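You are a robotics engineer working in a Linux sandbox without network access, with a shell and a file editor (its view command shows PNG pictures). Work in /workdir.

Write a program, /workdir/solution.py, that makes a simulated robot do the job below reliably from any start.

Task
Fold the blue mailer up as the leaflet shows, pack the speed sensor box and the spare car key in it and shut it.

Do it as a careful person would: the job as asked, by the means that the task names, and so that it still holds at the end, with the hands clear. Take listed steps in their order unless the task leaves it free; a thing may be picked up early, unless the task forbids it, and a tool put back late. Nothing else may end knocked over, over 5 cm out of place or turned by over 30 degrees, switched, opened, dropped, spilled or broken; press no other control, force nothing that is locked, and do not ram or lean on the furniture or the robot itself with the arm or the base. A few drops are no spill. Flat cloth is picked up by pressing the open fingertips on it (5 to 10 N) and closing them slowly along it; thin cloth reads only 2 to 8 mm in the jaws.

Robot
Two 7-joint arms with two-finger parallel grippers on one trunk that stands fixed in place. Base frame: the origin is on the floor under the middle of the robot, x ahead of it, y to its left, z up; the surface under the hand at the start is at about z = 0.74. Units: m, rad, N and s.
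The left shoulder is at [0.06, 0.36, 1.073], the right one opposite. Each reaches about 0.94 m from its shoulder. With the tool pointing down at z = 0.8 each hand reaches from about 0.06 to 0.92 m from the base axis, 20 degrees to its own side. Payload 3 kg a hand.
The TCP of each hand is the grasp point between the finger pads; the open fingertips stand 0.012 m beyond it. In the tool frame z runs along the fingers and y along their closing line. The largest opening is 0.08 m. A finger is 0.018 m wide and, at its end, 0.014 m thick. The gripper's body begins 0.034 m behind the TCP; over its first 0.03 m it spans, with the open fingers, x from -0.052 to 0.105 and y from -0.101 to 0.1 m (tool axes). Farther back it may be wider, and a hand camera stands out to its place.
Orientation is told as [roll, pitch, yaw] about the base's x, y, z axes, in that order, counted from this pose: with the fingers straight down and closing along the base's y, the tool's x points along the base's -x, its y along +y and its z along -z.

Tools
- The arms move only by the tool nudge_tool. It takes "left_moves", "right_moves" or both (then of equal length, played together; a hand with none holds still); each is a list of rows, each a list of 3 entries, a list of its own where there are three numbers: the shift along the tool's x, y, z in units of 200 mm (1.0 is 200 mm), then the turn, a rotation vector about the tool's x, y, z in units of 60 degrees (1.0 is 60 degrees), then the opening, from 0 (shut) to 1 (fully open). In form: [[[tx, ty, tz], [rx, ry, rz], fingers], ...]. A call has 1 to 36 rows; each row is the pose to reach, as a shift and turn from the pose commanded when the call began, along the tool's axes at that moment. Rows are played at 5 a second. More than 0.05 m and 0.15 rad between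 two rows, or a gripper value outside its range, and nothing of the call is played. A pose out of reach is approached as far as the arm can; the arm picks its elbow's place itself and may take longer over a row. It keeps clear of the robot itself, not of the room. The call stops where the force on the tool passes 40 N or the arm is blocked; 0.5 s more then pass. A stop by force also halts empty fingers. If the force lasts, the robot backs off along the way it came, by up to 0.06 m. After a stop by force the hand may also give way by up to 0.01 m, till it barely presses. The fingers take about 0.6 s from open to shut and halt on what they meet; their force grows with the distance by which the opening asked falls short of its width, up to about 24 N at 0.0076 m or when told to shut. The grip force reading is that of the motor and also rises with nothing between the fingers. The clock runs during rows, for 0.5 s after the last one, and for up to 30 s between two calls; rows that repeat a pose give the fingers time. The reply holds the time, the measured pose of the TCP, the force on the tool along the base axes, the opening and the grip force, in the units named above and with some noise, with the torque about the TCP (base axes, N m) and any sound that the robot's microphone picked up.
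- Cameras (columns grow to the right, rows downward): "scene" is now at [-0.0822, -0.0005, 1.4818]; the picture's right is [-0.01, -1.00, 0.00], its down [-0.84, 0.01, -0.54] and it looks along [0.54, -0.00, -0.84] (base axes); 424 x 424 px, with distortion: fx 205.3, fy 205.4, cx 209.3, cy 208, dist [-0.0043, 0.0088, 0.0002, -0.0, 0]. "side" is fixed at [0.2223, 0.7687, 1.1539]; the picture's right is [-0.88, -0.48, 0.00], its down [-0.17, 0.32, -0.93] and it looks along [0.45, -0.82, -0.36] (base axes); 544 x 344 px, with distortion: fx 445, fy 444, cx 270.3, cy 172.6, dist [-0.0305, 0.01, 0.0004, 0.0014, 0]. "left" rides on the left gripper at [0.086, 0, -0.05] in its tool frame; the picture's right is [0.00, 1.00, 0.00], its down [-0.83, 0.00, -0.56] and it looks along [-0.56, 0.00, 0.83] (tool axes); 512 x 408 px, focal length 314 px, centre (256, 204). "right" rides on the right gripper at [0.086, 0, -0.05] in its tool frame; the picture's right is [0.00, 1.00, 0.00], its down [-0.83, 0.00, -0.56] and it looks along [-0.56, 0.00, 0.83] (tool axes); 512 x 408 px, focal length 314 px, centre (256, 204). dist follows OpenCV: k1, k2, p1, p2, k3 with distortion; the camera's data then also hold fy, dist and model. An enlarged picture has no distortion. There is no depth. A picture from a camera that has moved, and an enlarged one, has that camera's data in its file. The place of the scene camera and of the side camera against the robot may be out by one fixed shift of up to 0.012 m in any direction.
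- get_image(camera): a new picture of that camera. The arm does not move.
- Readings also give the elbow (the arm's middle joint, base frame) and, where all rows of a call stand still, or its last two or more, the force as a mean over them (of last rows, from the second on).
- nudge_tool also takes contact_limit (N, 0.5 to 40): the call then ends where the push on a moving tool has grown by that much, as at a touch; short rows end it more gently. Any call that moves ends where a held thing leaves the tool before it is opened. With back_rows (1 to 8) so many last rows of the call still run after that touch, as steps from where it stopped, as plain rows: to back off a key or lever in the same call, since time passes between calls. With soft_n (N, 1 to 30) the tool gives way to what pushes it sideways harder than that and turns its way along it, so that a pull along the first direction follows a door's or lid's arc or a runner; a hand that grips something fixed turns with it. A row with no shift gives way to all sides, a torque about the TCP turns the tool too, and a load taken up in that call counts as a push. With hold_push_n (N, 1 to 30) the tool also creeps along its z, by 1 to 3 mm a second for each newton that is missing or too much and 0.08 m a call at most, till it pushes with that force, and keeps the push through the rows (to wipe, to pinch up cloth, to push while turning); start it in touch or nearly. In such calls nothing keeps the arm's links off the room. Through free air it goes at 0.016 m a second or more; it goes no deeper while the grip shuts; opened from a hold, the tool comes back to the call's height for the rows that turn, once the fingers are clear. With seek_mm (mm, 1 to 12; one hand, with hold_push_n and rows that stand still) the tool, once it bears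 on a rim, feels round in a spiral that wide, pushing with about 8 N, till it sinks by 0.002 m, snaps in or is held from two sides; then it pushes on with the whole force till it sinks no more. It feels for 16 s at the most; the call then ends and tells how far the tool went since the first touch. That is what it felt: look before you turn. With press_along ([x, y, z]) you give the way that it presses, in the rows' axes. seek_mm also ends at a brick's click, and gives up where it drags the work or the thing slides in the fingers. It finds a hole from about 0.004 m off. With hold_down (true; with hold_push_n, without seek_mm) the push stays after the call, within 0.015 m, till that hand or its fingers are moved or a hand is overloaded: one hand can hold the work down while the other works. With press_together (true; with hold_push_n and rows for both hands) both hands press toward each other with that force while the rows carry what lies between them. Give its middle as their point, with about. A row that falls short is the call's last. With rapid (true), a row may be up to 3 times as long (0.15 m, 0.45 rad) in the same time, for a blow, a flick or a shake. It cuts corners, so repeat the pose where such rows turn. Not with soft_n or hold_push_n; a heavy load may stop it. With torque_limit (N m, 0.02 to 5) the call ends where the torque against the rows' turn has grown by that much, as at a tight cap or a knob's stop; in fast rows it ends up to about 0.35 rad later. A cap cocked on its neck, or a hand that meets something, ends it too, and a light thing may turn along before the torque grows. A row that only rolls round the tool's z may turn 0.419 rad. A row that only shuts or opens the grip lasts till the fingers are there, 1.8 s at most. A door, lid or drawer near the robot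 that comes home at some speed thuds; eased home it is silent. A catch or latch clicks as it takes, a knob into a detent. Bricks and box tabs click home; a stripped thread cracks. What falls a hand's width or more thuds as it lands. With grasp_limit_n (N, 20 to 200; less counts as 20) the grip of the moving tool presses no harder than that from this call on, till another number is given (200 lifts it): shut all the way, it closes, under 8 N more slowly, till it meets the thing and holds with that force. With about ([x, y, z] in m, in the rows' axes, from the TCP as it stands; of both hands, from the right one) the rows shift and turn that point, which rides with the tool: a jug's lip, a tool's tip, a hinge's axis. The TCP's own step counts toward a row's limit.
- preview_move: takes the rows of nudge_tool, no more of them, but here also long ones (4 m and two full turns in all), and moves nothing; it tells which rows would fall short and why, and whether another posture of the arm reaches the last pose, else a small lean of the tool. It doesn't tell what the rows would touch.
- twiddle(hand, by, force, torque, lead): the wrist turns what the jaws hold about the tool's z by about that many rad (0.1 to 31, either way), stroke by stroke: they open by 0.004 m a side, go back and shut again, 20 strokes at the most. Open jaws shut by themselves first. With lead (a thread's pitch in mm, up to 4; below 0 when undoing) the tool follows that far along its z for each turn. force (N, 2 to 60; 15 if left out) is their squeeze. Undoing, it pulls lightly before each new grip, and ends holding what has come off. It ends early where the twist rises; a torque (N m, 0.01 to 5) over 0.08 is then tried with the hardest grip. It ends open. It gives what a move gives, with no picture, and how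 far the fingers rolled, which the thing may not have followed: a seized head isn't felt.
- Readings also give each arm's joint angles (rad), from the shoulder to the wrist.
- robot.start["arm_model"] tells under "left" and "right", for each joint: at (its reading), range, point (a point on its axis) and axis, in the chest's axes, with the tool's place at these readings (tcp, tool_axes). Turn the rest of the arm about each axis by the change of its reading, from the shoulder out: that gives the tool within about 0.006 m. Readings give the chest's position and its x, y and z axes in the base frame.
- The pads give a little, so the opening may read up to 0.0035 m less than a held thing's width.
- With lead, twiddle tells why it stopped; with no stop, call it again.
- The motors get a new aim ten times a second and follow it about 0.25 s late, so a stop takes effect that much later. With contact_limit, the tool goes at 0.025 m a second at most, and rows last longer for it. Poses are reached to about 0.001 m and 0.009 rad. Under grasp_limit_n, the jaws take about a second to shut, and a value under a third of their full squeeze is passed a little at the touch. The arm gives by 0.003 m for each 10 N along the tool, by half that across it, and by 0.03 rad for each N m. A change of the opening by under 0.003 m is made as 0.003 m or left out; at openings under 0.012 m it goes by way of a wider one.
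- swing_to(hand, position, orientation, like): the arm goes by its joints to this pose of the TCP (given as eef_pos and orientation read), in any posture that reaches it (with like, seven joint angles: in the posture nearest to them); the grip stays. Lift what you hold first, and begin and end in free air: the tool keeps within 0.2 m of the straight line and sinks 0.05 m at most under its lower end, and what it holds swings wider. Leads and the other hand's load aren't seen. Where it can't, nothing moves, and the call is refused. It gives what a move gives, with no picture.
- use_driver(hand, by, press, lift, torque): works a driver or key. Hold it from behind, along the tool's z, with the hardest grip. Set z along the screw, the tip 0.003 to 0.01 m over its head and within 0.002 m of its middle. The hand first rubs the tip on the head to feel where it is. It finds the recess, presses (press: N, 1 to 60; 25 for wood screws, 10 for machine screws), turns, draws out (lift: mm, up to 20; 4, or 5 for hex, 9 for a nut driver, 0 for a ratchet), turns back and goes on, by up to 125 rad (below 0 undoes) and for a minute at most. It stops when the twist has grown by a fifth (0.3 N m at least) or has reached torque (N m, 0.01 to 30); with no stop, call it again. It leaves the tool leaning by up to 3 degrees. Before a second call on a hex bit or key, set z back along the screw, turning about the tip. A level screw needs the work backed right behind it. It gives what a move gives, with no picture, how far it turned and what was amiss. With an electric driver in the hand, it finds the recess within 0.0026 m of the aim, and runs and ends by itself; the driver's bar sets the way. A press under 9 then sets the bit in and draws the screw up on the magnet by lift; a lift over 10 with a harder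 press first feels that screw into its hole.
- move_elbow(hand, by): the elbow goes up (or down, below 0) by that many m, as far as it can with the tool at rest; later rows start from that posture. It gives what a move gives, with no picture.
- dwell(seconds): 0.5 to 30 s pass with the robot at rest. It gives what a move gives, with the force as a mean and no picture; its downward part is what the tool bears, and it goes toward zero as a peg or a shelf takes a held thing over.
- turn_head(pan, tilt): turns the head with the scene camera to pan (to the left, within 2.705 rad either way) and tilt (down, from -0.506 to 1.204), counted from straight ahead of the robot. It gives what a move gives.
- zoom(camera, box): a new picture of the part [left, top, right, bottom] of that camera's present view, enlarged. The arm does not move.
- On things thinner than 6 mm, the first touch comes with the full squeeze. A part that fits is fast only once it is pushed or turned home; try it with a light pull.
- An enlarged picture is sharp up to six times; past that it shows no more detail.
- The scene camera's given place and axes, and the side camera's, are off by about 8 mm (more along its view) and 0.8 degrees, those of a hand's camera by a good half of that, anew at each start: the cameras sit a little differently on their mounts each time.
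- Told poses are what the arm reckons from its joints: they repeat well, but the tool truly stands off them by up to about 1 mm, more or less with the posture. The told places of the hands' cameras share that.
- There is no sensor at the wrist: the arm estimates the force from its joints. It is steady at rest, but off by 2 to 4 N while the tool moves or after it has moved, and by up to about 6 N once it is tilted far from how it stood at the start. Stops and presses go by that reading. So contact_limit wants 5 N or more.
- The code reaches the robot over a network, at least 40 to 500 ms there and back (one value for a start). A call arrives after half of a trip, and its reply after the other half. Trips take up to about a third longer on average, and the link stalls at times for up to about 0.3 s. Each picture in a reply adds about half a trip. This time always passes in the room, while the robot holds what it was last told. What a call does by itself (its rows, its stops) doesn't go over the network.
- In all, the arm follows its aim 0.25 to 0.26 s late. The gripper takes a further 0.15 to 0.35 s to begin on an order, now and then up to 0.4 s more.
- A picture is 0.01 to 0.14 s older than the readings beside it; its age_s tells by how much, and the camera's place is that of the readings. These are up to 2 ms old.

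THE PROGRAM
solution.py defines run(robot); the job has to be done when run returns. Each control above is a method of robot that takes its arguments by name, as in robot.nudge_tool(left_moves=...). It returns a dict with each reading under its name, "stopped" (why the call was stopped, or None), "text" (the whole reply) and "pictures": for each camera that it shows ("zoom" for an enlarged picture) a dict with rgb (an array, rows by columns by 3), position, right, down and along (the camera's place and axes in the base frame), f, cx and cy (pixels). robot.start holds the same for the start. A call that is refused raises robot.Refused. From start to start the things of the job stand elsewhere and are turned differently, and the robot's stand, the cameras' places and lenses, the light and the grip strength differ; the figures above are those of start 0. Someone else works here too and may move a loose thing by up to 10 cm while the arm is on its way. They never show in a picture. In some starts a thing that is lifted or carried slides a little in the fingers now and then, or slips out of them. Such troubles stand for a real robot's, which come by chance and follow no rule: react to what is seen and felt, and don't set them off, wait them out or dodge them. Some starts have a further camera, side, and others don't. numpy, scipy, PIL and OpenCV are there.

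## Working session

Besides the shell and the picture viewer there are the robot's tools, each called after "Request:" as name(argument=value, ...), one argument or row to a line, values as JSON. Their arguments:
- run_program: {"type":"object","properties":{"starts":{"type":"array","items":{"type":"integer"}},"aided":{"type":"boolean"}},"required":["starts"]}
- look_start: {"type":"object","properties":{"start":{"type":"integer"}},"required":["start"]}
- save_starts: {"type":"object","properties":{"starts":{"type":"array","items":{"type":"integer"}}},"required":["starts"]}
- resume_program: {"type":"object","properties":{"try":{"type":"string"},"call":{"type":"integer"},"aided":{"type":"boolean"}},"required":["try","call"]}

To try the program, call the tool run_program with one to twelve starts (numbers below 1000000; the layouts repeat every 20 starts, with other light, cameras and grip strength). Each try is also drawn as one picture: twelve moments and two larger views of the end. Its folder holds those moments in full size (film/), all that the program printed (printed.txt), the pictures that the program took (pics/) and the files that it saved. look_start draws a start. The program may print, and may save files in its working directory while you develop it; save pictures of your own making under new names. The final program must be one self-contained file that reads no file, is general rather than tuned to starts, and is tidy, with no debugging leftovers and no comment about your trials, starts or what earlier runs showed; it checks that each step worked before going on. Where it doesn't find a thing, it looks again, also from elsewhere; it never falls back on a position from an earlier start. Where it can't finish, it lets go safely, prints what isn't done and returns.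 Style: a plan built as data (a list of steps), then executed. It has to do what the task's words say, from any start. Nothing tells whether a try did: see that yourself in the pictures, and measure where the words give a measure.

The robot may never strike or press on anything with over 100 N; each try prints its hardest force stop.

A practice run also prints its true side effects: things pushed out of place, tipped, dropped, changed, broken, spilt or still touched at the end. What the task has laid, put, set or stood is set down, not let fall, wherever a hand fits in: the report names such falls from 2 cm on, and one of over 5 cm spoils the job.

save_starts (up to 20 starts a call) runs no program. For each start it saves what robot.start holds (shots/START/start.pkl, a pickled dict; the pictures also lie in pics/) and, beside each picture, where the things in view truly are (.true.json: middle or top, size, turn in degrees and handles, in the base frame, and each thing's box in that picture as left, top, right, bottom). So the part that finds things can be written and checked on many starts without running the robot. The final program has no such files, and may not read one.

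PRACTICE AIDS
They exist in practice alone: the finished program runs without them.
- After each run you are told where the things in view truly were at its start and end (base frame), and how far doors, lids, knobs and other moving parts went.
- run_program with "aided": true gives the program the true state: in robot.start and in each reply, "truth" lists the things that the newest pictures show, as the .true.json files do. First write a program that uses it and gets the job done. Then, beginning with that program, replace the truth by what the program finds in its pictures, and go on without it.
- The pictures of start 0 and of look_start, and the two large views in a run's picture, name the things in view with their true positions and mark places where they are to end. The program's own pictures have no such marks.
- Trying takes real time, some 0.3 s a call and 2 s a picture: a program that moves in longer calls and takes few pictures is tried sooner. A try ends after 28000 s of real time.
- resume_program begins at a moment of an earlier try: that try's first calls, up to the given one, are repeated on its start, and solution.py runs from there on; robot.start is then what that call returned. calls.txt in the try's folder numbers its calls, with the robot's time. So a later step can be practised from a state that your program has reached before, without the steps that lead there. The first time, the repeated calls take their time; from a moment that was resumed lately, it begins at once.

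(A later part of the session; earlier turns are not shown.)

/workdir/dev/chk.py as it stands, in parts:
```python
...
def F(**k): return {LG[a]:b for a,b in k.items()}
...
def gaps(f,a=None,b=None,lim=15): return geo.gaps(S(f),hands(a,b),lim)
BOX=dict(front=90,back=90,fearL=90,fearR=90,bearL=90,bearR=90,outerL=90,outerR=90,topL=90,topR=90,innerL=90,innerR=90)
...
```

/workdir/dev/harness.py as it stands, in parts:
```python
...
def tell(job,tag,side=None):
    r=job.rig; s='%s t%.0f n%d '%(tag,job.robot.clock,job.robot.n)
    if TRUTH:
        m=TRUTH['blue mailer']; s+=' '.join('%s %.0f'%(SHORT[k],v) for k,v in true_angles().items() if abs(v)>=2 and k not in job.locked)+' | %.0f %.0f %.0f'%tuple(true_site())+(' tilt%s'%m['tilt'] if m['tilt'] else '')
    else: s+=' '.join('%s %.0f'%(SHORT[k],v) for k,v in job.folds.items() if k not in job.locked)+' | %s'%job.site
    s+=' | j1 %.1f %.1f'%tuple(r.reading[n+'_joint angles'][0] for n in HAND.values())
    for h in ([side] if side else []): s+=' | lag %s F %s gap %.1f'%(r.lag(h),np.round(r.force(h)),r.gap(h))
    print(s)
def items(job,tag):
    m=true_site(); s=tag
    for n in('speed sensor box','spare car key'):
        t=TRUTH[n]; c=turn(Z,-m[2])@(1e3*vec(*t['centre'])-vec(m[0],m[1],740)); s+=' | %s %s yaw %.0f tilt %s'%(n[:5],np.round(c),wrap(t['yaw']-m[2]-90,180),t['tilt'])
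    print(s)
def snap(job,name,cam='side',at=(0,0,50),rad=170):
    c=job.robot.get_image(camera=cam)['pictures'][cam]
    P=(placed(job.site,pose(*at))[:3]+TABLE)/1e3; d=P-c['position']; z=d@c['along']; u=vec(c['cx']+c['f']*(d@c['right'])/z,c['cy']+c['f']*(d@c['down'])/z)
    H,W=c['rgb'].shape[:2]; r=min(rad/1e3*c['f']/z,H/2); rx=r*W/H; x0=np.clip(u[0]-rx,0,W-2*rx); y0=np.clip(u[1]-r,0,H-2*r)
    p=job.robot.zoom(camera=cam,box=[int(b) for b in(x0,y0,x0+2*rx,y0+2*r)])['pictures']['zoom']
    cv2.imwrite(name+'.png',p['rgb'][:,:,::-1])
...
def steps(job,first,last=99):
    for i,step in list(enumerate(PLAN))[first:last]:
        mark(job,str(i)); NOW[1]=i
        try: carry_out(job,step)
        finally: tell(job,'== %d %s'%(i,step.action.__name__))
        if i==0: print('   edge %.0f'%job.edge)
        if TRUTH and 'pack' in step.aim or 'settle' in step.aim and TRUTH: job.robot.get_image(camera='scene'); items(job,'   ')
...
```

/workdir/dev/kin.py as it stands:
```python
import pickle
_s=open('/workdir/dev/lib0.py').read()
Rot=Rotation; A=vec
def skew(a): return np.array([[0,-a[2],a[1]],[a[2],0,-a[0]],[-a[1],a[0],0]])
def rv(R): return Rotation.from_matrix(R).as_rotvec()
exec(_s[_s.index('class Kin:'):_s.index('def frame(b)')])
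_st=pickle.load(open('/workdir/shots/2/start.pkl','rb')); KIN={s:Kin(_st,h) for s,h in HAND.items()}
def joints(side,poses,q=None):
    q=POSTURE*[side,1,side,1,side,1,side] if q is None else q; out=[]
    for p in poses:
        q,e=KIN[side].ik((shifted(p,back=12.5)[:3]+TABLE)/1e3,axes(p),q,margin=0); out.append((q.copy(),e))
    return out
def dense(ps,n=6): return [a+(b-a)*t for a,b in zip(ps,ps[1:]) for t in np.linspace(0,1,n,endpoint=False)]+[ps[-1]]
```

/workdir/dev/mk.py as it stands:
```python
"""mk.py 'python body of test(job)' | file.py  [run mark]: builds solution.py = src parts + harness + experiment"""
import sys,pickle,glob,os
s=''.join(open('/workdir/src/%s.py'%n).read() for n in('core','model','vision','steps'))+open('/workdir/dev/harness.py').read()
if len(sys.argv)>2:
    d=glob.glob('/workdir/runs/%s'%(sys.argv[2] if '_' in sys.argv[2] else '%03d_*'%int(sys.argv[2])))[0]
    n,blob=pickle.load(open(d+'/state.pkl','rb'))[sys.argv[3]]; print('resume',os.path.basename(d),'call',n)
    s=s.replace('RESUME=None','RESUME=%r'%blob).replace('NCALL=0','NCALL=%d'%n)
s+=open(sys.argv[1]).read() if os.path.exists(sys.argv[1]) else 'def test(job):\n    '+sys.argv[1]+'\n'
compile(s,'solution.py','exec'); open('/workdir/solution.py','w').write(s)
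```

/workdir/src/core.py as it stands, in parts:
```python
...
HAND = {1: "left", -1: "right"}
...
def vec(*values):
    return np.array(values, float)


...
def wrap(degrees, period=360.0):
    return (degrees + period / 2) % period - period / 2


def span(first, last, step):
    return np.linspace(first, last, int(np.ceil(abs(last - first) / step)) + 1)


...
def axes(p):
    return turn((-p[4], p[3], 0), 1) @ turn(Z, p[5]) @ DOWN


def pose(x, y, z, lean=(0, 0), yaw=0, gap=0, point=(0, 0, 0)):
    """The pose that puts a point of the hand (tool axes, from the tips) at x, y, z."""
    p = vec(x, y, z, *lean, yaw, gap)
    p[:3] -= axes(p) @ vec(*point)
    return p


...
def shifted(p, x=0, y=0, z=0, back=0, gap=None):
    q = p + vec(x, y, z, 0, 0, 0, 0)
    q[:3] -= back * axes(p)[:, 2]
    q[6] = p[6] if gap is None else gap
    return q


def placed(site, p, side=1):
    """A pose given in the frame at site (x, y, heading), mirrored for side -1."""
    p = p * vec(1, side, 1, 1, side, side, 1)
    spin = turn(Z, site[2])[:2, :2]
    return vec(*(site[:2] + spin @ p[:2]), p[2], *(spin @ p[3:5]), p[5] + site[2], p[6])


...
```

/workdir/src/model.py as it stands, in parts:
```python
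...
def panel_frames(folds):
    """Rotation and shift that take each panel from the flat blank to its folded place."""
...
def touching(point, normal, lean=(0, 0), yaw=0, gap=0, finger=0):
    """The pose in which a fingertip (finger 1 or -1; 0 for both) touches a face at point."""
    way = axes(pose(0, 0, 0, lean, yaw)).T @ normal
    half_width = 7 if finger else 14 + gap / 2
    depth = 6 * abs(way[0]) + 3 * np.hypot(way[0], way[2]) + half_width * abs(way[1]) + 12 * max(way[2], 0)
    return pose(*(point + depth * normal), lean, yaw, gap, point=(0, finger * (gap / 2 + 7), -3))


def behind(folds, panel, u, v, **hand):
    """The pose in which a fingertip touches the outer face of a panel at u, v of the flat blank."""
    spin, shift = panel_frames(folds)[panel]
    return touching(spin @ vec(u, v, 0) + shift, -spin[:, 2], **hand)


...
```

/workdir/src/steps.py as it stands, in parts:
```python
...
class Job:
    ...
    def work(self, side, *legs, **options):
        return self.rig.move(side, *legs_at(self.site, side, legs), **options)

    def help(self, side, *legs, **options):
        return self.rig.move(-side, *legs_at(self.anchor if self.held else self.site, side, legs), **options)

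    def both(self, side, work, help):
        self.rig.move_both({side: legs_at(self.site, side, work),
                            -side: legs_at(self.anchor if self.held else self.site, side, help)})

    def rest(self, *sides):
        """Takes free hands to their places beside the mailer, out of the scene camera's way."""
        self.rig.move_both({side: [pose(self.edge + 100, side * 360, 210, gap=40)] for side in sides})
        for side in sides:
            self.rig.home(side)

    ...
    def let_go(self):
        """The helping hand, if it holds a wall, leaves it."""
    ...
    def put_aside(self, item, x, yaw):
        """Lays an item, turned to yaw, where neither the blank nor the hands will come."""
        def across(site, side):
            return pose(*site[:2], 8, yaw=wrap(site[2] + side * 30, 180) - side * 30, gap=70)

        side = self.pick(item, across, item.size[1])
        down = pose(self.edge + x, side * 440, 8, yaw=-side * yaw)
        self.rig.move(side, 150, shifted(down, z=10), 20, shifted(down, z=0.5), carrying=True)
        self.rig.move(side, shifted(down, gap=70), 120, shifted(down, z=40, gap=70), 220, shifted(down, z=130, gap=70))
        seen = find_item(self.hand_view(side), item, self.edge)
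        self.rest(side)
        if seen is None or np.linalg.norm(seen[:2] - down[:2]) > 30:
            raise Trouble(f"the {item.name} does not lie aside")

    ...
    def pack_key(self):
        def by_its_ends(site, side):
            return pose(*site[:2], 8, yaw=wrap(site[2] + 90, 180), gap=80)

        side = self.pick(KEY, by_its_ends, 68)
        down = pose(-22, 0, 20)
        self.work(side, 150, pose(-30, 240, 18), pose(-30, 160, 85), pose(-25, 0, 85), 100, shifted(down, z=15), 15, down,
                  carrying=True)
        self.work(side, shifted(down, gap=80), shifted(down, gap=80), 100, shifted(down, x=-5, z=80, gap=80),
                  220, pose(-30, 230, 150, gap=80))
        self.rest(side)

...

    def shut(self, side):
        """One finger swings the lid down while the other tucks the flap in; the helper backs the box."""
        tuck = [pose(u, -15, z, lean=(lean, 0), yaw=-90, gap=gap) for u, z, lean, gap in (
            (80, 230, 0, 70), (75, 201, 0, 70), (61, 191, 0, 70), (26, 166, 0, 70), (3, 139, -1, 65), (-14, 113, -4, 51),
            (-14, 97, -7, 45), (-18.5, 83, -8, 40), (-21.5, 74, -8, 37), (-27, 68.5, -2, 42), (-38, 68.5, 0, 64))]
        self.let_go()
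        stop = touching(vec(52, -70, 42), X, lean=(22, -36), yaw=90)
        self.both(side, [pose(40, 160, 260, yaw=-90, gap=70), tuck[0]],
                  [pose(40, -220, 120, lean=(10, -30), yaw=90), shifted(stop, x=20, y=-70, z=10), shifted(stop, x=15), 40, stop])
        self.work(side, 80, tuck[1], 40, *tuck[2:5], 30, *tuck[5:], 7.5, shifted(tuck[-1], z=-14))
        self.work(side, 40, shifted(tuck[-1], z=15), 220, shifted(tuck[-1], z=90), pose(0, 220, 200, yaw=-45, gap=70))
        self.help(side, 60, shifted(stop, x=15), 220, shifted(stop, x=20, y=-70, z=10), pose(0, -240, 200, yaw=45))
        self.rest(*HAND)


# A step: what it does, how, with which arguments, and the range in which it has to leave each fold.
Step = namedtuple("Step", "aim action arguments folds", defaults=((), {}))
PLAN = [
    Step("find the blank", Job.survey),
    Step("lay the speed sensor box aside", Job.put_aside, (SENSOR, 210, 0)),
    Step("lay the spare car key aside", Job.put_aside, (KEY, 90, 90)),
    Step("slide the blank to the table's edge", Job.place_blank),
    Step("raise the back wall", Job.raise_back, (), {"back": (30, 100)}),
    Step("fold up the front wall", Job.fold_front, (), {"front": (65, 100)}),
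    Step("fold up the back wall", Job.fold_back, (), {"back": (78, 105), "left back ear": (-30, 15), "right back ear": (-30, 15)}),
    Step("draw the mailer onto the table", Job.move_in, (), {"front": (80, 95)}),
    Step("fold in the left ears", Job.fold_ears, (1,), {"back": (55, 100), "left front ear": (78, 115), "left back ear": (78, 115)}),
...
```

View /workdir/pics/m.png

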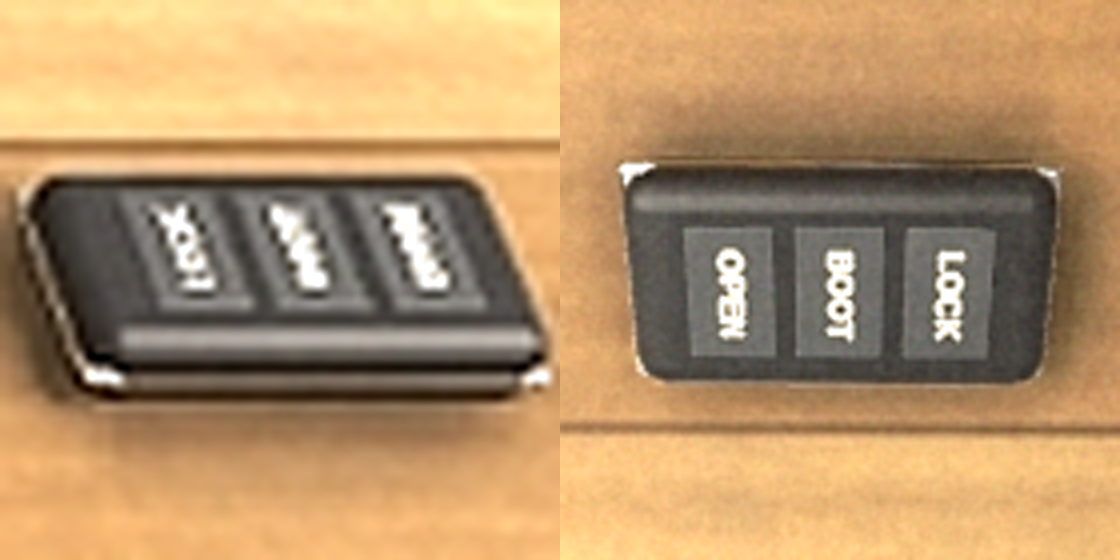

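```bash
cd /workdir && sed -n 1,75p dev/geo.py | cut -c1-220; cat > /tmp/c.py <<'EOF'
exec(open('/workdir/dev/chk.py').read()); exec(open('/workdir/dev/kin.py').read())
np.set_printoptions(precision=2,suppress=True,linewidth=200)
def show(f,a,b,lim=10): return {k[0]+'/'+k[1]:round(float(v),1) for k,v in gaps(f,a,b,lim=lim).items()}
for lean in (35,45):
  for yaw in (90,-90):
    press=pose(0,-89.5,64,lean=(0,-lean),yaw=yaw,gap=60)
    print('lean',lean,yaw,joints(-1,[placed(vec(580,0,0),press)])[0])
    for a in (0,20,40,60,75,90):
        over=behind({"back":90,"lid":a},"lid",195,0,lean=(np.interp(a,(0,60),(20,0)),25),yaw=0)
        print(a,show(F(**BOX,lid=a,flap=60,wingL=93,wingR=93),over,press))
EOF
python3 /tmp/c.py
```

```text
"""Kinematic clearance model, mm, box frame (z=0 on the table)."""
import numpy as np, cv2
from scipy.spatial import ConvexHull
from scipy.spatial.transform import Rotation as Rot
def A(*a): return np.array(a,float)
def rot(axis,deg):
    axis=np.asarray(axis,float); return Rot.from_rotvec(axis/np.linalg.norm(axis)*np.radians(deg)).as_matrix()
X,Y,Z=np.eye(3); R0=np.diag([-1.,1.,-1.])
def rect(u0,u1,v0,v1): return [(u0,v0),(u1,v0),(u1,v1),(u0,v1)]
P={'base':(None,None,None,rect(-51.5,51.5,-88.2,88.2)),
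 'front':('base',(-51.5,0),Y,rect(-113,-51.5,-84.7,84.7)),
 'back':('base',(51.5,0),-Y,rect(51.5,112,-84.7,84.7)),
 'lid':('back',(112,0),-Y,rect(112,212,-77,77)),
 'flap':('lid',(212,0),-Y,[(212,-73),(252,-73),(262,-69),(266,-59),(266,59),(262,69),(252,73),(212,73)])}
for s,n in((1,'L'),(-1,'R')):
    m=lambda pts,k=1:[(k*u,s*v) for u,v in pts]
    ear=[(54,84.7),(110.5,84.7),(110.5,107),(94.5,131),(54,131)]
    P['fear'+n]=('front',(0,s*84.7),s*X,m(ear,-1)); P['bear'+n]=('back',(0,s*84.7),s*X,m(ear))
    P['wing'+n]=('lid',(0,s*77),s*X,m([(114,77),(120,95),(135,113),(158,128),(188,128),(207,77)]))
    P['outer'+n]=('base',(0,s*88.2),s*X,m(rect(-52,52,88.2,149.5)))
    P['top'+n]=('outer'+n,(0,s*149.5),s*X,m(rect(-48,48,149.5,156)))
    P['inner'+n]=('top'+n,(0,s*156),s*X,m(rect(-47,47,156,215.5)))
def frames(a):
    F={'base':(np.eye(3),np.zeros(3))}
    for n,(par,pt,ax,_) in P.items():
        if par is None: continue
        Rp,tp=F[par]; R=rot(ax,a.get(n,0)); o=A(*pt,1.5); F[n]=(Rp@R,tp+Rp@(o-R@o))
    return F
def on(a,n,u,v,z=1.5):
    R,t=frames(a)[n]; return R@A(u,v,z)+t
def box(x0,x1,y0,y1,z0,z1): return np.array([(x,y,z) for x in(x0,x1) for y in(y0,y1) for z in(z0,z1)],float)
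def cyl(r,z0,z1): return np.array([(r*np.cos(t),r*np.sin(t),z) for t in np.arange(12)*np.pi/6 for z in(z0,z1)])
FIN=np.array([(sx*x,y,z) for sx in(1,-1) for x,y,z in[(6,0,12.5),(6,14,12.5),(9,0,9.5),(9,14,9.5),(9,0,-5),(9,14,-5)]],float)
FIN2=np.array([(sx*x,y,z) for sx in(1,-1) for x,y,z in[(9,6,-5),(9,14.5,-5),(10.5,26,-23),(10.5,26,-36),(10.5,10,-36)]],float)
H={'tip+':FIN,'tip-':FIN*A(1,-1,1),'fin+':FIN2,'fin-':FIN2*A(1,-1,1),
 'palm':np.vstack([box(-14,14,-96,96,-34,-34),box(-19,19,-102,102,-42,-42),box(-31,31,-102,102,-100,-100)]),
 'block':box(-52,-25,-17,17,-40,-78),
 'cam':box(-13,13,-13,13,-13,13)@rot(Y,-34).T+A(90,0,-57),
 'stalk':np.vstack([box(28,32,-4,4,-88,-96),box(80,84,-4,4,-60,-68)]),
 'cable':box(-14,14,-104,-40,-95,-126),
 'l7':cyl(44,-100,-160),'btn':box(-32,32,30,88,-107,-145),'l6':cyl(48,-160,-262)}
V={n:np.array([(u,v,z) for u,v in p[3] for z in(0,3)],float) for n,p in P.items()}
for h in'ab':
    for n,v in H.items(): V[h+':'+n]=v
V['table']=box(0,600,-600,600,-40,0)
def uniq(d):
    d=d/np.linalg.norm(d,axis=1)[:,None]; out=[]
    for x in d:
        if all(abs(x@y)<0.9999 for y in out): out.append(x)
    return np.array(out)
def feats(v):
    h=ConvexHull(v); E=[]
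    for i,f in enumerate(h.simplices):
        for k,j in enumerate(h.neighbors[i]):
            if h.equations[i,:3]@h.equations[j,:3]<0.9999: e=np.delete(f,k); E.append(v[e[0]]-v[e[1]])
    return uniq(h.equations[:,:3]),uniq(np.array(E)),v.mean(0),np.linalg.norm(v-v.mean(0),axis=1).max()
FE={n:feats(v) for n,v in V.items()}
def sat(n,m,T,lim):
    (Ra,ta),(Rb,tb)=T[n],T[m]; fa,ea,ca,ra=FE[n]; fb,eb,cb,rb=FE[m]
    if np.linalg.norm(Ra@ca+ta-Rb@cb-tb)>ra+rb+lim: return lim
    va=V[n]@Ra.T+ta; vb=V[m]@Rb.T+tb
    def sep(ax): pa=va@ax.T; pb=vb@ax.T; return np.maximum(pa.min(0)-pb.max(0),pb.min(0)-pa.max(0)).max()
    d=sep(np.vstack([fa@Ra.T,fb@Rb.T]))
    if d>lim: return lim
    ax=np.cross((ea@Ra.T)[:,None],(eb@Rb.T)[None]).reshape(-1,3); l=np.linalg.norm(ax,axis=1)
    return max(d,sep(ax[l>1e-4]/l[l>1e-4,None]))
def place(a,hands,edge=-50):
    """hands: {'a':(tcp,R,opening_mm)}"""
    T=dict(frames(a)); T['table']=(np.eye(3),A(edge,0,0))
    for h,(p,R,w) in hands.items():
        for n in H: T[h+':'+n]=(R,p+(R@A(0,w/2*(1 if n[-1]=='+' else -1),0) if n[-1] in'+-' else 0))
    return T
def gaps(a,hands,lim=8,edge=-50):
    T=place(a,hands,edge)
    out={}
lean 35 90 (array([ 0.09,  0.53,  0.32,  2.14,  1.02,  0.48, -2.14]), np.float64(5.958872178100646e-06))
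0 {'a:tip+/lid': 0.2, 'a:tip+/flap': 7.4, 'a:tip-/lid': 1.2, 'a:tip-/flap': 6.3, 'a:fin+/lid': 4.9, 'a:fin+/flap': 7.8, 'a:fin-/lid': 6.5, 'a:fin-/flap': 7.2, 'a:palm/lid': 5.7, 'a:palm/flap': 6.8, 'a:palm/wingL': 7.8, 'b:tip+/front': 6.0, 'b:tip+/fearR': 4.8, 'b:tip+/outerR': 0.9, 'b:tip+/topR': 0.5, 'b:tip+/innerR': 4.6, 'b:tip-/back': 6.0, 'b:tip-/lid': 6.8, 'b:tip-/bearR': 4.8, 'b:tip-/wingR': 5.7, 'b:tip-/outerR': 0.9, 'b:tip-/topR': 0.5, 'b:tip-/innerR': 4.6, 'b:block/wingR': 0.3}
20 {'a:tip+/lid': 0.4, 'a:tip-/lid': 3.1, 'a:tip-/flap': 9.7, 'a:fin+/lid': 7.7, 'a:palm/lid': 8.8, 'b:tip+/front': 6.0, 'b:tip+/fearR': 4.8, 'b:tip+/outerR': 0.9, 'b:tip+/topR': 0.5, 'b:tip+/innerR': 4.6, 'b:tip-/back': 6.0, 'b:tip-/lid': 6.8, 'b:tip-/bearR': 4.8, 'b:tip-/wingR': 5.5, 'b:tip-/outerR': 0.9, 'b:tip-/topR': 0.5, 'b:tip-/innerR': 4.6, 'b:block/lid': 4.8, 'b:block/wingR': -1.1}
40 {'a:tip+/lid': 0.8, 'a:tip-/lid': 4.9, 'b:tip+/front': 6.0, 'b:tip+/fearR': 4.8, 'b:tip+/wingR': 9.3, 'b:tip+/outerR': 0.9, 'b:tip+/topR': 0.5, 'b:tip+/innerR': 4.6, 'b:tip-/back': 6.0, 'b:tip-/lid': 6.8, 'b:tip-/bearR': 4.8, 'b:tip-/wingR': 5.4, 'b:tip-/outerR': 0.9, 'b:tip-/topR': 0.5, 'b:tip-/innerR': 4.6, 'b:block/lid': 0.0, 'b:block/flap': 4.0, 'b:block/wingR': 0.9}
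60 {'a:tip+/lid': 0.4, 'a:tip-/lid': 5.6, 'b:tip+/front': 6.0, 'b:tip+/fearR': 4.8, 'b:tip+/wingR': 7.0, 'b:tip+/outerR': 0.9, 'b:tip+/topR': 0.5, 'b:tip+/innerR': 4.6, 'b:tip-/back': 6.0, 'b:tip-/lid': 6.8, 'b:tip-/bearR': 4.8, 'b:tip-/wingR': 5.4, 'b:tip-/outerR': 0.9, 'b:tip-/topR': 0.5, 'b:tip-/innerR': 4.6}
75 {'a:tip+/lid': 0.1, 'a:tip+/flap': 9.3, 'a:tip-/lid': 5.8, 'b:tip+/front': 6.0, 'b:tip+/fearR': 4.8, 'b:tip+/wingR': 6.0, 'b:tip+/outerR': 0.9, 'b:tip+/topR': 0.5, 'b:tip+/innerR': 4.6, 'b:tip-/back': 6.0, 'b:tip-/lid': 7.1, 'b:tip-/bearR': 4.8, 'b:tip-/wingR': 5.9, 'b:tip-/outerR': 0.9, 'b:tip-/topR': 0.5, 'b:tip-/innerR': 4.6}
90 {'a:tip+/front': 9.5, 'a:tip+/lid': 0.0, 'a:tip+/flap': 8.2, 'a:tip-/lid': 5.9, 'b:tip+/front': 6.0, 'b:tip+/lid': 8.2, 'b:tip+/fearR': 4.8, 'b:tip+/wingR': 8.0, 'b:tip+/outerR': 0.9, 'b:tip+/topR': 0.5, 'b:tip+/innerR': 4.6, 'b:tip-/back': 6.0, 'b:tip-/lid': 8.2, 'b:tip-/bearR': 4.8, 'b:tip-/wingR': 8.0, 'b:tip-/outerR': 0.9, 'b:tip-/topR': 0.5, 'b:tip-/innerR': 4.6}
lean 35 -90 (array([0.14, 0.53, 0.27, 2.13, 1.05, 0.51, 0.99]), np.float64(4.341229464484762e-06))
0 {'a:tip+/lid': 0.2, 'a:tip+/flap': 7.4, 'a:tip-/lid': 1.2, 'a:tip-/flap': 6.3, 'a:fin+/lid': 4.9, 'a:fin+/flap': 7.8, 'a:fin-/lid': 6.5, 'a:fin-/flap': 7.2, 'a:palm/lid': 5.7, 'a:palm/flap': 6.8, 'a:palm/wingL': 7.8, 'b:tip+/back': 6.0, 'b:tip+/lid': 6.8, 'b:tip+/bearR': 4.8, 'b:tip+/wingR': 5.7, 'b:tip+/outerR': 0.9, 'b:tip+/topR': 0.5, 'b:tip+/innerR': 4.6, 'b:tip-/front': 6.0, 'b:tip-/fearR': 4.8, 'b:tip-/outerR': 0.9, 'b:tip-/topR': 0.5, 'b:tip-/innerR': 4.6, 'b:cam/flap': -2.8, 'b:stalk/flap': 8.3}
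20 {'a:tip+/lid': 0.4, 'a:tip-/lid': 3.1, 'a:tip-/flap': 9.7, 'a:fin+/lid': 7.7, 'a:palm/lid': 8.8, 'b:tip+/back': 6.0, 'b:tip+/lid': 6.8, 'b:tip+/bearR': 4.8, 'b:tip+/wingR': 5.5, 'b:tip+/outerR': 0.9, 'b:tip+/topR': 0.5, 'b:tip+/innerR': 4.6, 'b:tip-/front': 6.0, 'b:tip-/fearR': 4.8, 'b:tip-/outerR': 0.9, 'b:tip-/topR': 0.5, 'b:tip-/innerR': 4.6, 'b:cam/lid': 4.6, 'b:cam/flap': -3.5, 'b:stalk/flap': 7.0}
40 {'a:tip+/lid': 0.8, 'a:tip-/lid': 4.9, 'b:tip+/back': 6.0, 'b:tip+/lid': 6.8, 'b:tip+/bearR': 4.8, 'b:tip+/wingR': 5.4, 'b:tip+/outerR': 0.9, 'b:tip+/topR': 0.5, 'b:tip+/innerR': 4.6, 'b:tip-/front': 6.0, 'b:tip-/fearR': 4.8, 'b:tip-/wingR': 9.3, 'b:tip-/outerR': 0.9, 'b:tip-/topR': 0.5, 'b:tip-/innerR': 4.6}
60 {'a:tip+/lid': 0.4, 'a:tip-/lid': 5.6, 'a:palm/b:cam': -3.2, 'b:tip+/back': 6.0, 'b:tip+/lid': 6.8, 'b:tip+/bearR': 4.8, 'b:tip+/wingR': 5.4, 'b:tip+/outerR': 0.9, 'b:tip+/topR': 0.5, 'b:tip+/innerR': 4.6, 'b:tip-/front': 6.0, 'b:tip-/fearR': 4.8, 'b:tip-/wingR': 7.0, 'b:tip-/outerR': 0.9, 'b:tip-/topR': 0.5, 'b:tip-/innerR': 4.6}
75 {'a:tip+/lid': 0.1, 'a:tip+/flap': 9.3, 'a:tip-/lid': 5.8, 'a:palm/b:cam': -8.8, 'a:palm/b:stalk': 4.4, 'b:tip+/back': 6.0, 'b:tip+/lid': 7.1, 'b:tip+/bearR': 4.8, 'b:tip+/wingR': 5.9, 'b:tip+/outerR': 0.9, 'b:tip+/topR': 0.5, 'b:tip+/innerR': 4.6, 'b:tip-/front': 6.0, 'b:tip-/fearR': 4.8, 'b:tip-/wingR': 6.0, 'b:tip-/outerR': 0.9, 'b:tip-/topR': 0.5, 'b:tip-/innerR': 4.6}
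90 {'a:tip+/front': 9.5, 'a:tip+/lid': 0.0, 'a:tip+/flap': 8.2, 'a:tip-/lid': 5.9, 'a:palm/b:cam': -7.3, 'a:palm/b:stalk': 5.4, 'b:tip+/back': 6.0, 'b:tip+/lid': 8.2, 'b:tip+/bearR': 4.8, 'b:tip+/wingR': 8.0, 'b:tip+/outerR': 0.9, 'b:tip+/topR': 0.5, 'b:tip+/innerR': 4.6, 'b:tip-/front': 6.0, 'b:tip-/lid': 8.2, 'b:tip-/fearR': 4.8, 'b:tip-/wingR': 8.0, 'b:tip-/outerR': 0.9, 'b:tip-/topR': 0.5, 'b:tip-/innerR': 4.6}
lean 45 90 (array([ 0.13,  0.54,  0.22,  2.11,  1.28,  0.66, -2.39]), np.float64(2.3446005376216397e-06))
0 {'a:tip+/lid': 0.2, 'a:tip+/flap': 7.4, 'a:tip-/lid': 1.2, 'a:tip-/flap': 6.3, 'a:fin+/lid': 4.9, 'a:fin+/flap': 7.8, 'a:fin-/lid': 6.5, 'a:fin-/flap': 7.2, 'a:palm/lid': 5.7, 'a:palm/flap': 6.8, 'a:palm/wingL': 7.8, 'b:tip+/front': 6.0, 'b:tip+/fearR': 4.8, 'b:tip+/outerR': 0.7, 'b:tip+/topR': 0.7, 'b:tip+/innerR': 5.3, 'b:tip-/back': 6.0, 'b:tip-/lid': 8.3, 'b:tip-/bearR': 4.8, 'b:tip-/wingR': 7.1, 'b:tip-/outerR': 0.7, 'b:tip-/topR': 0.7, 'b:tip-/innerR': 5.3}
20 {'a:tip+/lid': 0.4, 'a:tip-/lid': 3.1, 'a:tip-/flap': 9.7, 'a:fin+/lid': 7.7, 'a:palm/lid': 8.8, 'b:tip+/front': 6.0, 'b:tip+/fearR': 4.8, 'b:tip+/outerR': 0.7, 'b:tip+/topR': 0.7, 'b:tip+/innerR': 5.3, 'b:tip-/back': 6.0, 'b:tip-/lid': 8.3, 'b:tip-/bearR': 4.8, 'b:tip-/wingR': 6.9, 'b:tip-/outerR': 0.7, 'b:tip-/topR': 0.7, 'b:tip-/innerR': 5.3}
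40 {'a:tip+/lid': 0.8, 'a:tip-/lid': 4.9, 'b:tip+/front': 6.0, 'b:tip+/fearR': 4.8, 'b:tip+/wingR': 9.7, 'b:tip+/outerR': 0.7, 'b:tip+/topR': 0.7, 'b:tip+/innerR': 5.3, 'b:tip-/back': 6.0, 'b:tip-/lid': 8.3, 'b:tip-/bearR': 4.8, 'b:tip-/wingR': 6.8, 'b:tip-/outerR': 0.7, 'b:tip-/topR': 0.7, 'b:tip-/innerR': 5.3}
60 {'a:tip+/lid': 0.4, 'a:tip-/lid': 5.6, 'b:tip+/front': 6.0, 'b:tip+/fearR': 4.8, 'b:tip+/wingR': 8.4, 'b:tip+/outerR': 0.7, 'b:tip+/topR': 0.7, 'b:tip+/innerR': 5.3, 'b:tip-/back': 6.0, 'b:tip-/lid': 8.3, 'b:tip-/bearR': 4.8, 'b:tip-/wingR': 6.8, 'b:tip-/outerR': 0.7, 'b:tip-/topR': 0.7, 'b:tip-/innerR': 5.3}
75 {'a:tip+/lid': 0.1, 'a:tip+/flap': 9.3, 'a:tip-/lid': 5.8, 'b:tip+/front': 6.0, 'b:tip+/fearR': 4.8, 'b:tip+/wingR': 7.3, 'b:tip+/outerR': 0.7, 'b:tip+/topR': 0.7, 'b:tip+/innerR': 5.3, 'b:tip-/back': 6.0, 'b:tip-/lid': 8.3, 'b:tip-/bearR': 4.8, 'b:tip-/wingR': 6.8, 'b:tip-/outerR': 0.7, 'b:tip-/topR': 0.7, 'b:tip-/innerR': 5.3}
90 {'a:tip+/front': 9.5, 'a:tip+/lid': 0.0, 'a:tip+/flap': 8.2, 'a:tip-/lid': 5.9, 'b:tip+/front': 6.0, 'b:tip+/lid': 9.2, 'b:tip+/fearR': 4.8, 'b:tip+/wingR': 9.2, 'b:tip+/outerR': 0.7, 'b:tip+/topR': 0.7, 'b:tip+/innerR': 5.3, 'b:tip-/back': 6.0, 'b:tip-/lid': 9.2, 'b:tip-/bearR': 4.8, 'b:tip-/wingR': 9.2, 'b:tip-/outerR': 0.7, 'b:tip-/topR': 0.7, 'b:tip-/innerR': 5.3}
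lean 45 -90 (array([0.09, 0.55, 0.26, 2.11, 1.26, 0.64, 0.76]), np.float64(8.788240390017723e-06))
0 {'a:tip+/lid': 0.2, 'a:tip+/flap': 7.4, 'a:tip-/lid': 1.2, 'a:tip-/flap': 6.3, 'a:fin+/lid': 4.9, 'a:fin+/flap': 7.8, 'a:fin-/lid': 6.5, 'a:fin-/flap': 7.2, 'a:palm/lid': 5.7, 'a:palm/flap': 6.8, 'a:palm/wingL': 7.8, 'b:tip+/back': 6.0, 'b:tip+/lid': 8.3, 'b:tip+/bearR': 4.8, 'b:tip+/wingR': 7.1, 'b:tip+/outerR': 0.7, 'b:tip+/topR': 0.7, 'b:tip+/innerR': 5.3, 'b:tip-/front': 6.0, 'b:tip-/fearR': 4.8, 'b:tip-/outerR': 0.7, 'b:tip-/topR': 0.7, 'b:tip-/innerR': 5.3, 'b:cam/flap': -7.0}
20 {'a:tip+/lid': 0.4, 'a:tip-/lid': 3.1, 'a:tip-/flap': 9.7, 'a:fin+/lid': 7.7, 'a:palm/lid': 8.8, 'b:tip+/back': 6.0, 'b:tip+/lid': 8.3, 'b:tip+/bearR': 4.8, 'b:tip+/wingR': 6.9, 'b:tip+/outerR': 0.7, 'b:tip+/topR': 0.7, 'b:tip+/innerR': 5.3, 'b:tip-/front': 6.0, 'b:tip-/fearR': 4.8, 'b:tip-/outerR': 0.7, 'b:tip-/topR': 0.7, 'b:tip-/innerR': 5.3, 'b:cam/lid': 8.1, 'b:cam/flap': 1.1}
40 {'a:tip+/lid': 0.8, 'a:tip-/lid': 4.9, 'b:tip+/back': 6.0, 'b:tip+/lid': 8.3, 'b:tip+/bearR': 4.8, 'b:tip+/wingR': 6.8, 'b:tip+/outerR': 0.7, 'b:tip+/topR': 0.7, 'b:tip+/innerR': 5.3, 'b:tip-/front': 6.0, 'b:tip-/fearR': 4.8, 'b:tip-/wingR': 9.7, 'b:tip-/outerR': 0.7, 'b:tip-/topR': 0.7, 'b:tip-/innerR': 5.3}
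60 {'a:tip+/lid': 0.4, 'a:tip-/lid': 5.6, 'a:palm/b:cam': 0.4, 'b:tip+/back': 6.0, 'b:tip+/lid': 8.3, 'b:tip+/bearR': 4.8, 'b:tip+/wingR': 6.8, 'b:tip+/outerR': 0.7, 'b:tip+/topR': 0.7, 'b:tip+/innerR': 5.3, 'b:tip-/front': 6.0, 'b:tip-/fearR': 4.8, 'b:tip-/wingR': 8.4, 'b:tip-/outerR': 0.7, 'b:tip-/topR': 0.7, 'b:tip-/innerR': 5.3}
75 {'a:tip+/lid': 0.1, 'a:tip+/flap': 9.3, 'a:tip-/lid': 5.8, 'a:palm/b:cam': -7.3, 'b:tip+/back': 6.0, 'b:tip+/lid': 8.3, 'b:tip+/bearR': 4.8, 'b:tip+/wingR': 6.8, 'b:tip+/outerR': 0.7, 'b:tip+/topR': 0.7, 'b:tip+/innerR': 5.3, 'b:tip-/front': 6.0, 'b:tip-/fearR': 4.8, 'b:tip-/wingR': 7.3, 'b:tip-/outerR': 0.7, 'b:tip-/topR': 0.7, 'b:tip-/innerR': 5.3}
90 {'a:tip+/front': 9.5, 'a:tip+/lid': 0.0, 'a:tip+/flap': 8.2, 'a:tip-/lid': 5.9, 'a:palm/b:cam': -4.3, 'b:tip+/back': 6.0, 'b:tip+/lid': 9.2, 'b:tip+/bearR': 4.8, 'b:tip+/wingR': 9.2, 'b:tip+/outerR': 0.7, 'b:tip+/topR': 0.7, 'b:tip+/innerR': 5.3, 'b:tip-/front': 6.0, 'b:tip-/lid': 9.2, 'b:tip-/fearR': 4.8, 'b:tip-/wingR': 9.2, 'b:tip-/outerR': 0.7, 'b:tip-/topR': 0.7, 'b:tip-/innerR': 5.3}
```

```bash
cd /workdir && cat >> dev/chk.py <<'EOF'
def show(f,a,b=None,lim=10,skip=lambda a,b:False): return ' '.join('%s/%s %.0f'%(k[0],k[1],v) for k,v in gaps(f,a,b,lim=lim).items() if not skip(*k))
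EOF
cat > /tmp/c.py <<'EOF'
exec(open('/workdir/dev/chk.py').read()); exec(open('/workdir/dev/kin.py').read())
np.set_printoptions(precision=1,suppress=True,linewidth=200)
def vee(lid,flap,slack=0):
    folds={"back":90,"lid":lid,"flap":flap}
    hand=dict(lean=(np.interp(lid,(0,50),(24,-7)),0),yaw=-90)
    reach=np.interp(lid,(50,75),(34,13))
    front=behind(folds,"flap",212+reach,-15,finger=-1,**hand)
    spin,shift=panel_frames(folds)["lid"]
    rear=behind(folds,"lid",200,-15,finger=1,**hand)
    gap=(rear[:3]-front[:3])@spin[:,2]/(axes(front)[:,1]@spin[:,2])
    return behind(folds,"flap",212+reach,-15,finger=-1,gap=min(gap+slack,80),**hand),gap
stop = touching(vec(52, -70, 42), X, lean=(22, -36), yaw=90)
sk=lambda a,b:a[0]=='b' and b[1]!=':' 
for L,f in ((5,45),(5,60),(5,75),(5,90),(5,113),(20,113),(35,113),(50,113),(56,113),(62,113),(68,110),(74,104),(50,50),(50,70),(50,90)):
    p,g=vee(L,f); print(L,f,p,round(g),show(F(**BOX,lid=L,flap=f,wingL=93,wingR=93),p,stop,lim=8,skip=sk))
EOF
python3 /tmp/c.py
```

```text
5 45 [ 34.7 -15.  180.1  20.9   0.  -90.   17.6] 18 a:tip-/flap -0
5 60 [ 31.7 -15.  170.6  20.9   0.  -90.   26.1] 26 a:tip+/lid 4 a:tip+/flap 3 a:tip-/flap 0
5 75 [ 30.2 -15.  162.4  20.9   0.  -90.   31. ] 31 a:tip+/lid -0 a:tip+/flap 3 a:tip-/flap 0
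5 90 [ 29.6 -15.  154.5  20.9   0.  -90.   33.9] 34 a:tip+/lid 0 a:tip+/flap 7 a:tip-/flap 0
5 113 [ 30.3 -15.  141.9  20.9   0.  -90.   34.7] 35 a:tip+/lid -0 a:tip-/flap -0
20 113 [ 10.9 -15.  131.2  11.6   0.  -90.   37.5] 37 a:tip+/lid 0 a:tip-/flap 0
35 113 [ -4.2 -15.  115.8   2.3   0.  -90.   41. ] 41 a:tip+/lid 0 a:tip-/flap -0
50 113 [-13.9 -15.   97.1  -7.    0.  -90.   45.5] 46 a:tip+/lid -0 a:tip-/flap 0
56 113 [-16.3 -15.   91.8  -7.    0.  -90.   44.8] 45 a:tip+/lid 0 a:tip-/flap -0
62 113 [-18.5 -15.   86.5  -7.    0.  -90.   44.4] 44 a:tip+/lid -0 a:tip-/flap 0
68 110 [-21.4 -15.   81.5  -7.    0.  -90.   44.4] 44 a:tip+/lid -0 a:tip-/lid 4 a:tip-/flap -0
74 104 [-24.9 -15.   76.6  -7.    0.  -90.   43.8] 44 a:tip+/lid 0 a:tip-/lid 3 a:tip-/flap 0
50 50 [-37.6 -15.  124.8  -7.    0.  -90.   29.2] 29 a:tip+/lid -0 a:tip+/flap 2 a:tip-/flap 0
50 70 [-31.7 -15.  115.5  -7.    0.  -90.   38.3] 38 a:tip+/lid -0 a:tip-/flap -0
50 90 [-24.1 -15.  106.3  -7.    0.  -90.   44.3] 44 a:tip+/lid -0 a:tip-/flap -0
```

```bash
cd /workdir && python3 - <<'EOF'
s=open('src/steps.py').read()
old=s[s.index("    def shut(self, side):"):s.index("# A step: what it does")]
new='''    def shut(self, side):
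        """One finger folds the flap under while the other swings the lid down; the helper backs the box."""
        def astride(lid, flap):
            folds = {"back": 90, "lid": lid, "flap": flap}
            hand = dict(lean=(np.interp(lid, (0, 50), (24, -7)), 0), yaw=-90)
            reach = np.interp(lid, (50, 75), (246, 225))
            near, far = behind(folds, "flap", reach, -15, finger=-1, **hand), behind(folds, "lid", 200, -15, finger=1, **hand)
            normal = panel_frames(folds)["lid"][0][:, 2]
            gap = (far - near)[:3] @ normal / (axes(near)[:, 1] @ normal) + np.interp(flap, (50, 100), (24, 0))
            return behind(folds, "flap", reach, -15, finger=-1, gap=gap, **hand)

        self.let_go()
        lid, flap = self.folds["lid"] + 5, self.folds["flap"] - 15
        stop = touching(vec(52, -70, 42), X, lean=(22, -36), yaw=90)
        over = pose(-38, -15, 68.5, yaw=-90, gap=64)
        self.both(side, [pose(20, 160, 260, yaw=-90, gap=40), shifted(astride(lid, flap), z=45)],
                  [pose(40, -220, 120, lean=(10, -30), yaw=90), shifted(stop, x=20, y=-70, z=10), shifted(stop, x=15), 40, stop])
        self.work(side, 80, astride(lid, flap), 30, *(astride(lid, angle) for angle in span(flap, 116, 9)),
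                  40, *(astride(angle, 116) for angle in span(lid, 62, 5)), 30, astride(68, 113), astride(74, 107),
                  pose(-27, -15, 68.5, lean=(-2, 0), yaw=-90, gap=42), over, 7.5, shifted(over, z=-14))
        self.work(side, 40, shifted(over, z=15), 220, shifted(over, z=90), pose(0, 220, 200, yaw=-45, gap=70))
        self.help(side, 60, shifted(stop, x=15), 220, shifted(stop, x=20, y=-70, z=10), pose(0, -240, 200, yaw=45))
        self.rest(*HAND)


'''
s=s.replace(old,new)
s=s.replace("return pose(*site[:2], 8, yaw=wrap(site[2] + side * 30, 180) - side * 30, gap=70)","return pose(*site[:2], 4, yaw=wrap(site[2] + side * 30, 180) - side * 30, gap=70)")
s=s.replace("down = pose(self.edge + x, side * 440, 8, yaw=-side * yaw)","down = pose(self.edge + x, side * 440, 4, yaw=-side * yaw)")
s=s.replace("return pose(*site[:2], 8, yaw=wrap(site[2] + 90, 180), gap=80)","return pose(*site[:2], 4, yaw=wrap(site[2] + 90, 180), gap=80)")
s=s.replace("down = pose(-22, 0, 20)","down = pose(-22, 0, 19.5)")
open('src/steps.py','w').write(s)
h=open('dev/harness.py').read()
h+='''def chopped(job,rows=6,cam=None,at=(20,0,110),rad=130,when=lambda paths,o:True):
    """truth (and a snapshot) every few rows"""
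    play=job.rig.play; k=[0]
    def p(paths,**o):
        n=max(map(len,paths.values()))
        if not when(paths,o): return play(paths,**o)
        for i in range(0,n,rows):
            r=play({s:v[i:i+rows] for s,v in paths.items() if v[i:i+rows]},**o); k[0]+=1
            if cam: snap(job,'t%02d'%k[0],cam,at,rad)
            else: job.robot.get_image(camera='scene')
            tell(job,'  t%02d'%k[0],list(paths)[0])
        return r
    job.rig.play=p
'''
open('dev/harness.py','w').write(h)
EOF
python3 dev/mk.py 'chopped(job,5,"side",when=lambda p,o:len(p)==1 and len(list(p.values())[0])>35); steps(job,19,20)' 064_start2 19
```

```text
resume 064_start2 call 290
```

Request:
resume_program(
  try="064_start2",
  call=290,
  aided=true,
)

```text
start 2: the program ran to its end; ended at 748 s after 47 calls; force stops 0; side effects: speed sensor box was let fall 3 cm into its place; picture: runs/066_start2/film.png
truly, at the start (base frame, m): blue mailer middle [0.603, -0.074, 0.741], turned 109.0 degrees; speed sensor box middle [0.507, 0.34, 0.75], turned 98.0 degrees; blue mailer inside top [0.599, -0.075, 0.743], turned 109.0 degrees; spare car key middle [0.63, -0.375, 0.748], turned -103.0 degrees; blue mailer left back ear middle [0.562, -0.201, 0.741], turned to 0.0 degrees (shut 90.0, open 0.0); blue mailer left inner wall middle [0.663, -0.25, 0.741], turned to -0.0 degrees (shut 90.0, open 0.0); blue mailer left wall top middle [0.652, -0.219, 0.741], turned to -0.0 degrees (shut 90.0, open 0.0); blue mailer left lid wing middle [0.481, -0.22, 0.741], turned to 0.0 degrees (shut 90.0, open 0.0); blue mailer right inner wall middle [0.543, 0.102, 0.741], turned to -0.0 degrees (shut 90.0, open 0.0); blue mailer left outer wall middle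 [0.641, -0.186, 0.741], turned to -0.0 degrees (shut 90.0, open 0.0); blue mailer right wall top middle [0.554, 0.071, 0.741], turned to -0.0 degrees (shut 90.0, open 0.0); blue mailer right outer wall middle [0.565, 0.039, 0.741], turned to -0.0 degrees (shut 90.0, open 0.0); blue mailer right back ear middle [0.492, 0.002, 0.741], turned to 0.0 degrees (shut 90.0, open 0.0); blue mailer back wall middle [0.525, -0.1, 0.741], turned to -0.0 degrees (shut 90.0, open 0.0); blue mailer lid middle [0.449, -0.126, 0.741], turned to -0.0 degrees (shut 90.0, open 0.0); blue mailer left front ear middle [0.714, -0.15, 0.741], turned to -0.0 degrees (shut 90.0, open 0.0)
truly, at the end (base frame, m): blue mailer middle [0.584, -0.003, 0.741], turned -90.0 degrees; spare car key middle [0.556, -0.169, 0.748], turned -94.0 degrees; blue mailer right wall top middle [0.584, -0.088, 0.803], turned to 80.8 degrees (shut 90.0, open 0.0); blue mailer left wall top middle [0.583, 0.082, 0.803], turned to 82.8 degrees (shut 90.0, open 0.0); blue mailer right outer wall middle [0.584, -0.092, 0.772], turned to 89.6 degrees (shut 90.0, open 0.0); blue mailer left front ear middle [0.554, 0.082, 0.771], turned to 89.4 degrees (shut 90.0, open 0.0); blue mailer left outer wall middle [0.583, 0.085, 0.772], turned to 89.6 degrees (shut 90.0, open 0.0); blue mailer left inner wall middle [0.583, 0.078, 0.774], turned to 96.5 degrees (shut 90.0, open 0.0); blue mailer left lid wing middle [0.585, 0.073, 0.778], turned to 92.4 degrees (shut 90.0, open 0.0); blue mailer lid middle [0.584, -0.003, 0.8], turned to 91.5 degrees (shut 90.0, open 0.0); blue mailer front wall middle [0.532, -0.004, 0.772], turned to 89.3 degrees (shut 90.0, open 0.0); blue mailer back wall middle [0.634, -0.003,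 0.772], turned to 91.2 degrees (shut 90.0, open 0.0)
truly, parts that move: blue mailer left back ear turns from 90 (shut) to 0 (open) degrees: 0 at the start, 0 to 89.5 on the way, 89.5 at the end; blue mailer left inner wall turns from 90 (shut) to 0 (open) degrees: -0 at the start, -0 to 97.2 on the way, 96.5 at the end; blue mailer left wall top turns from 90 (shut) to 0 (open) degrees: -0 at the start, -0 to 83.2 on the way, 82.8 at the end; blue mailer left lid wing turns from 90 (shut) to 0 (open) degrees: 0 at the start, 0 to 92.4 on the way, 92.4 at the end; blue mailer right inner wall turns from 90 (shut) to 0 (open) degrees: -0 at the start, -0 to 98.5 on the way, 98.5 at the end; blue mailer left outer wall turns from 90 (shut) to 0 (open) degrees: -0 at the start, -0 to 89.7 on the way, 89.6 at the end; blue mailer right wall top turns from 90 (shut) to 0 (open) degrees: -0 at the start, -0 to 80.8 on the way, 80.8 at the end; blue mailer right outer wall turns from 90 (shut) to 0 (open) degrees: -0 at the start, -0 to 89.6 on the way, 89.6 at the end
   fit mis 0.000 err [ 1.6 -0.8 -0. ] lid 2 wingL 0 wingR 1 flap -1
  t01 t712 n299 lid 2 flap 63 wingL 92 wingR 95 | 587 -3 0 | j1 0.1 0.4 | lag [0.3 0.  0.6] F [ 0. -1.  2.] gap 44.9
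  t02 t714 n302 lid 4 flap 93 wingL 92 wingR 95 | 587 -3 0 | j1 0.1 0.3 | lag [0.7 0.  1.3] F [-0. -1.  4.] gap 38.4
  t03 t716 n305 lid 9 flap 115 wingL 92 wingR 95 | 587 -3 0 | j1 0.1 0.4 | lag [0.1 0.5 1.7] F [ 0. -0.  2.] gap 35.9
  t04 t718 n308 lid 31 flap 120 wingL 92 wingR 95 | 586 -3 0 | j1 0.1 0.4 | lag [0.7 0.1 2.1] F [ 0. -0.  5.] gap 40.5
   [309] stopped: stopped in row 5 (right hand): the held thing left the tool; the commanded pose is now the measured one
   [310] stopped: stopped in row 3 (right hand): the held thing left the tool; the commanded pose is now the measured one
  t05 t724 n313 lid 57 flap 117 wingL 92 wingR 95 | 588 -3 0 | j1 0.1 0.5 | lag [0.2 0.7 2.1] F [-2.  0.  7.] gap 44.5
   [314] stopped: stopped in row 1 (right hand): the held thing left the tool; the commanded pose is now the measured one
  t06 t728 n317 lid 79 flap 99 wingL 92 wingR 95 | 589 -3 0 | j1 0.1 0.5 | lag [1.  0.6 2.5] F [-0. -2.  6.] gap 45.6
  t07 t730 n320 lid 87 flap 92 wingL 92 wingR 95 | 584 -3 0 | j1 0.1 0.4 | lag [ 0.7 -0.2  0.5] F [ 2. -0.  4.] gap 63.6
  t08 t732 n323 lid 92 flap 88 wingL 92 wingR 95 | 584 -3 0 | j1 0.1 0.5 | lag [ 0.9 -0.1  3.5] F [-1. -3. 11.] gap 63.2
  t09 t734 n326 lid 92 flap 88 wingL 92 wingR 95 | 584 -3 0 | j1 0.1 0.5 | lag [1.  0.  6.1] F [-2. -4. 15.] gap 63.0
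   fit mis 0.000 err [ 0.  -1.1  0.2] lid 24 wingL 0 wingR 1 flap -29
== 19 shut t746 n332 lid 92 flap 88 wingL 92 wingR 95 | 584 -3 0 | j1 0.0 0.1
HALT Trouble('the lid stands at 115 degrees')
   at [('run', 1169), ('test', 1204), ('steps', 1160), ('carry_out', 1086)]
halt t746 n333 lid 92 flap 88 wingL 92 wingR 95 | 584 -3 0 | j1 0.0 0.1 | lag [-0.2 -0.1  0.2] F [-0.  1. -1.] gap 39.7
halt t746 n333 lid 92 flap 88 wingL 92 wingR 95 | 584 -3 0 | j1 0.0 0.1 | lag [0.4 0.3 0.2] F [ 1. -0.  0.] gap 39.7
marks 19:291 end:337
```

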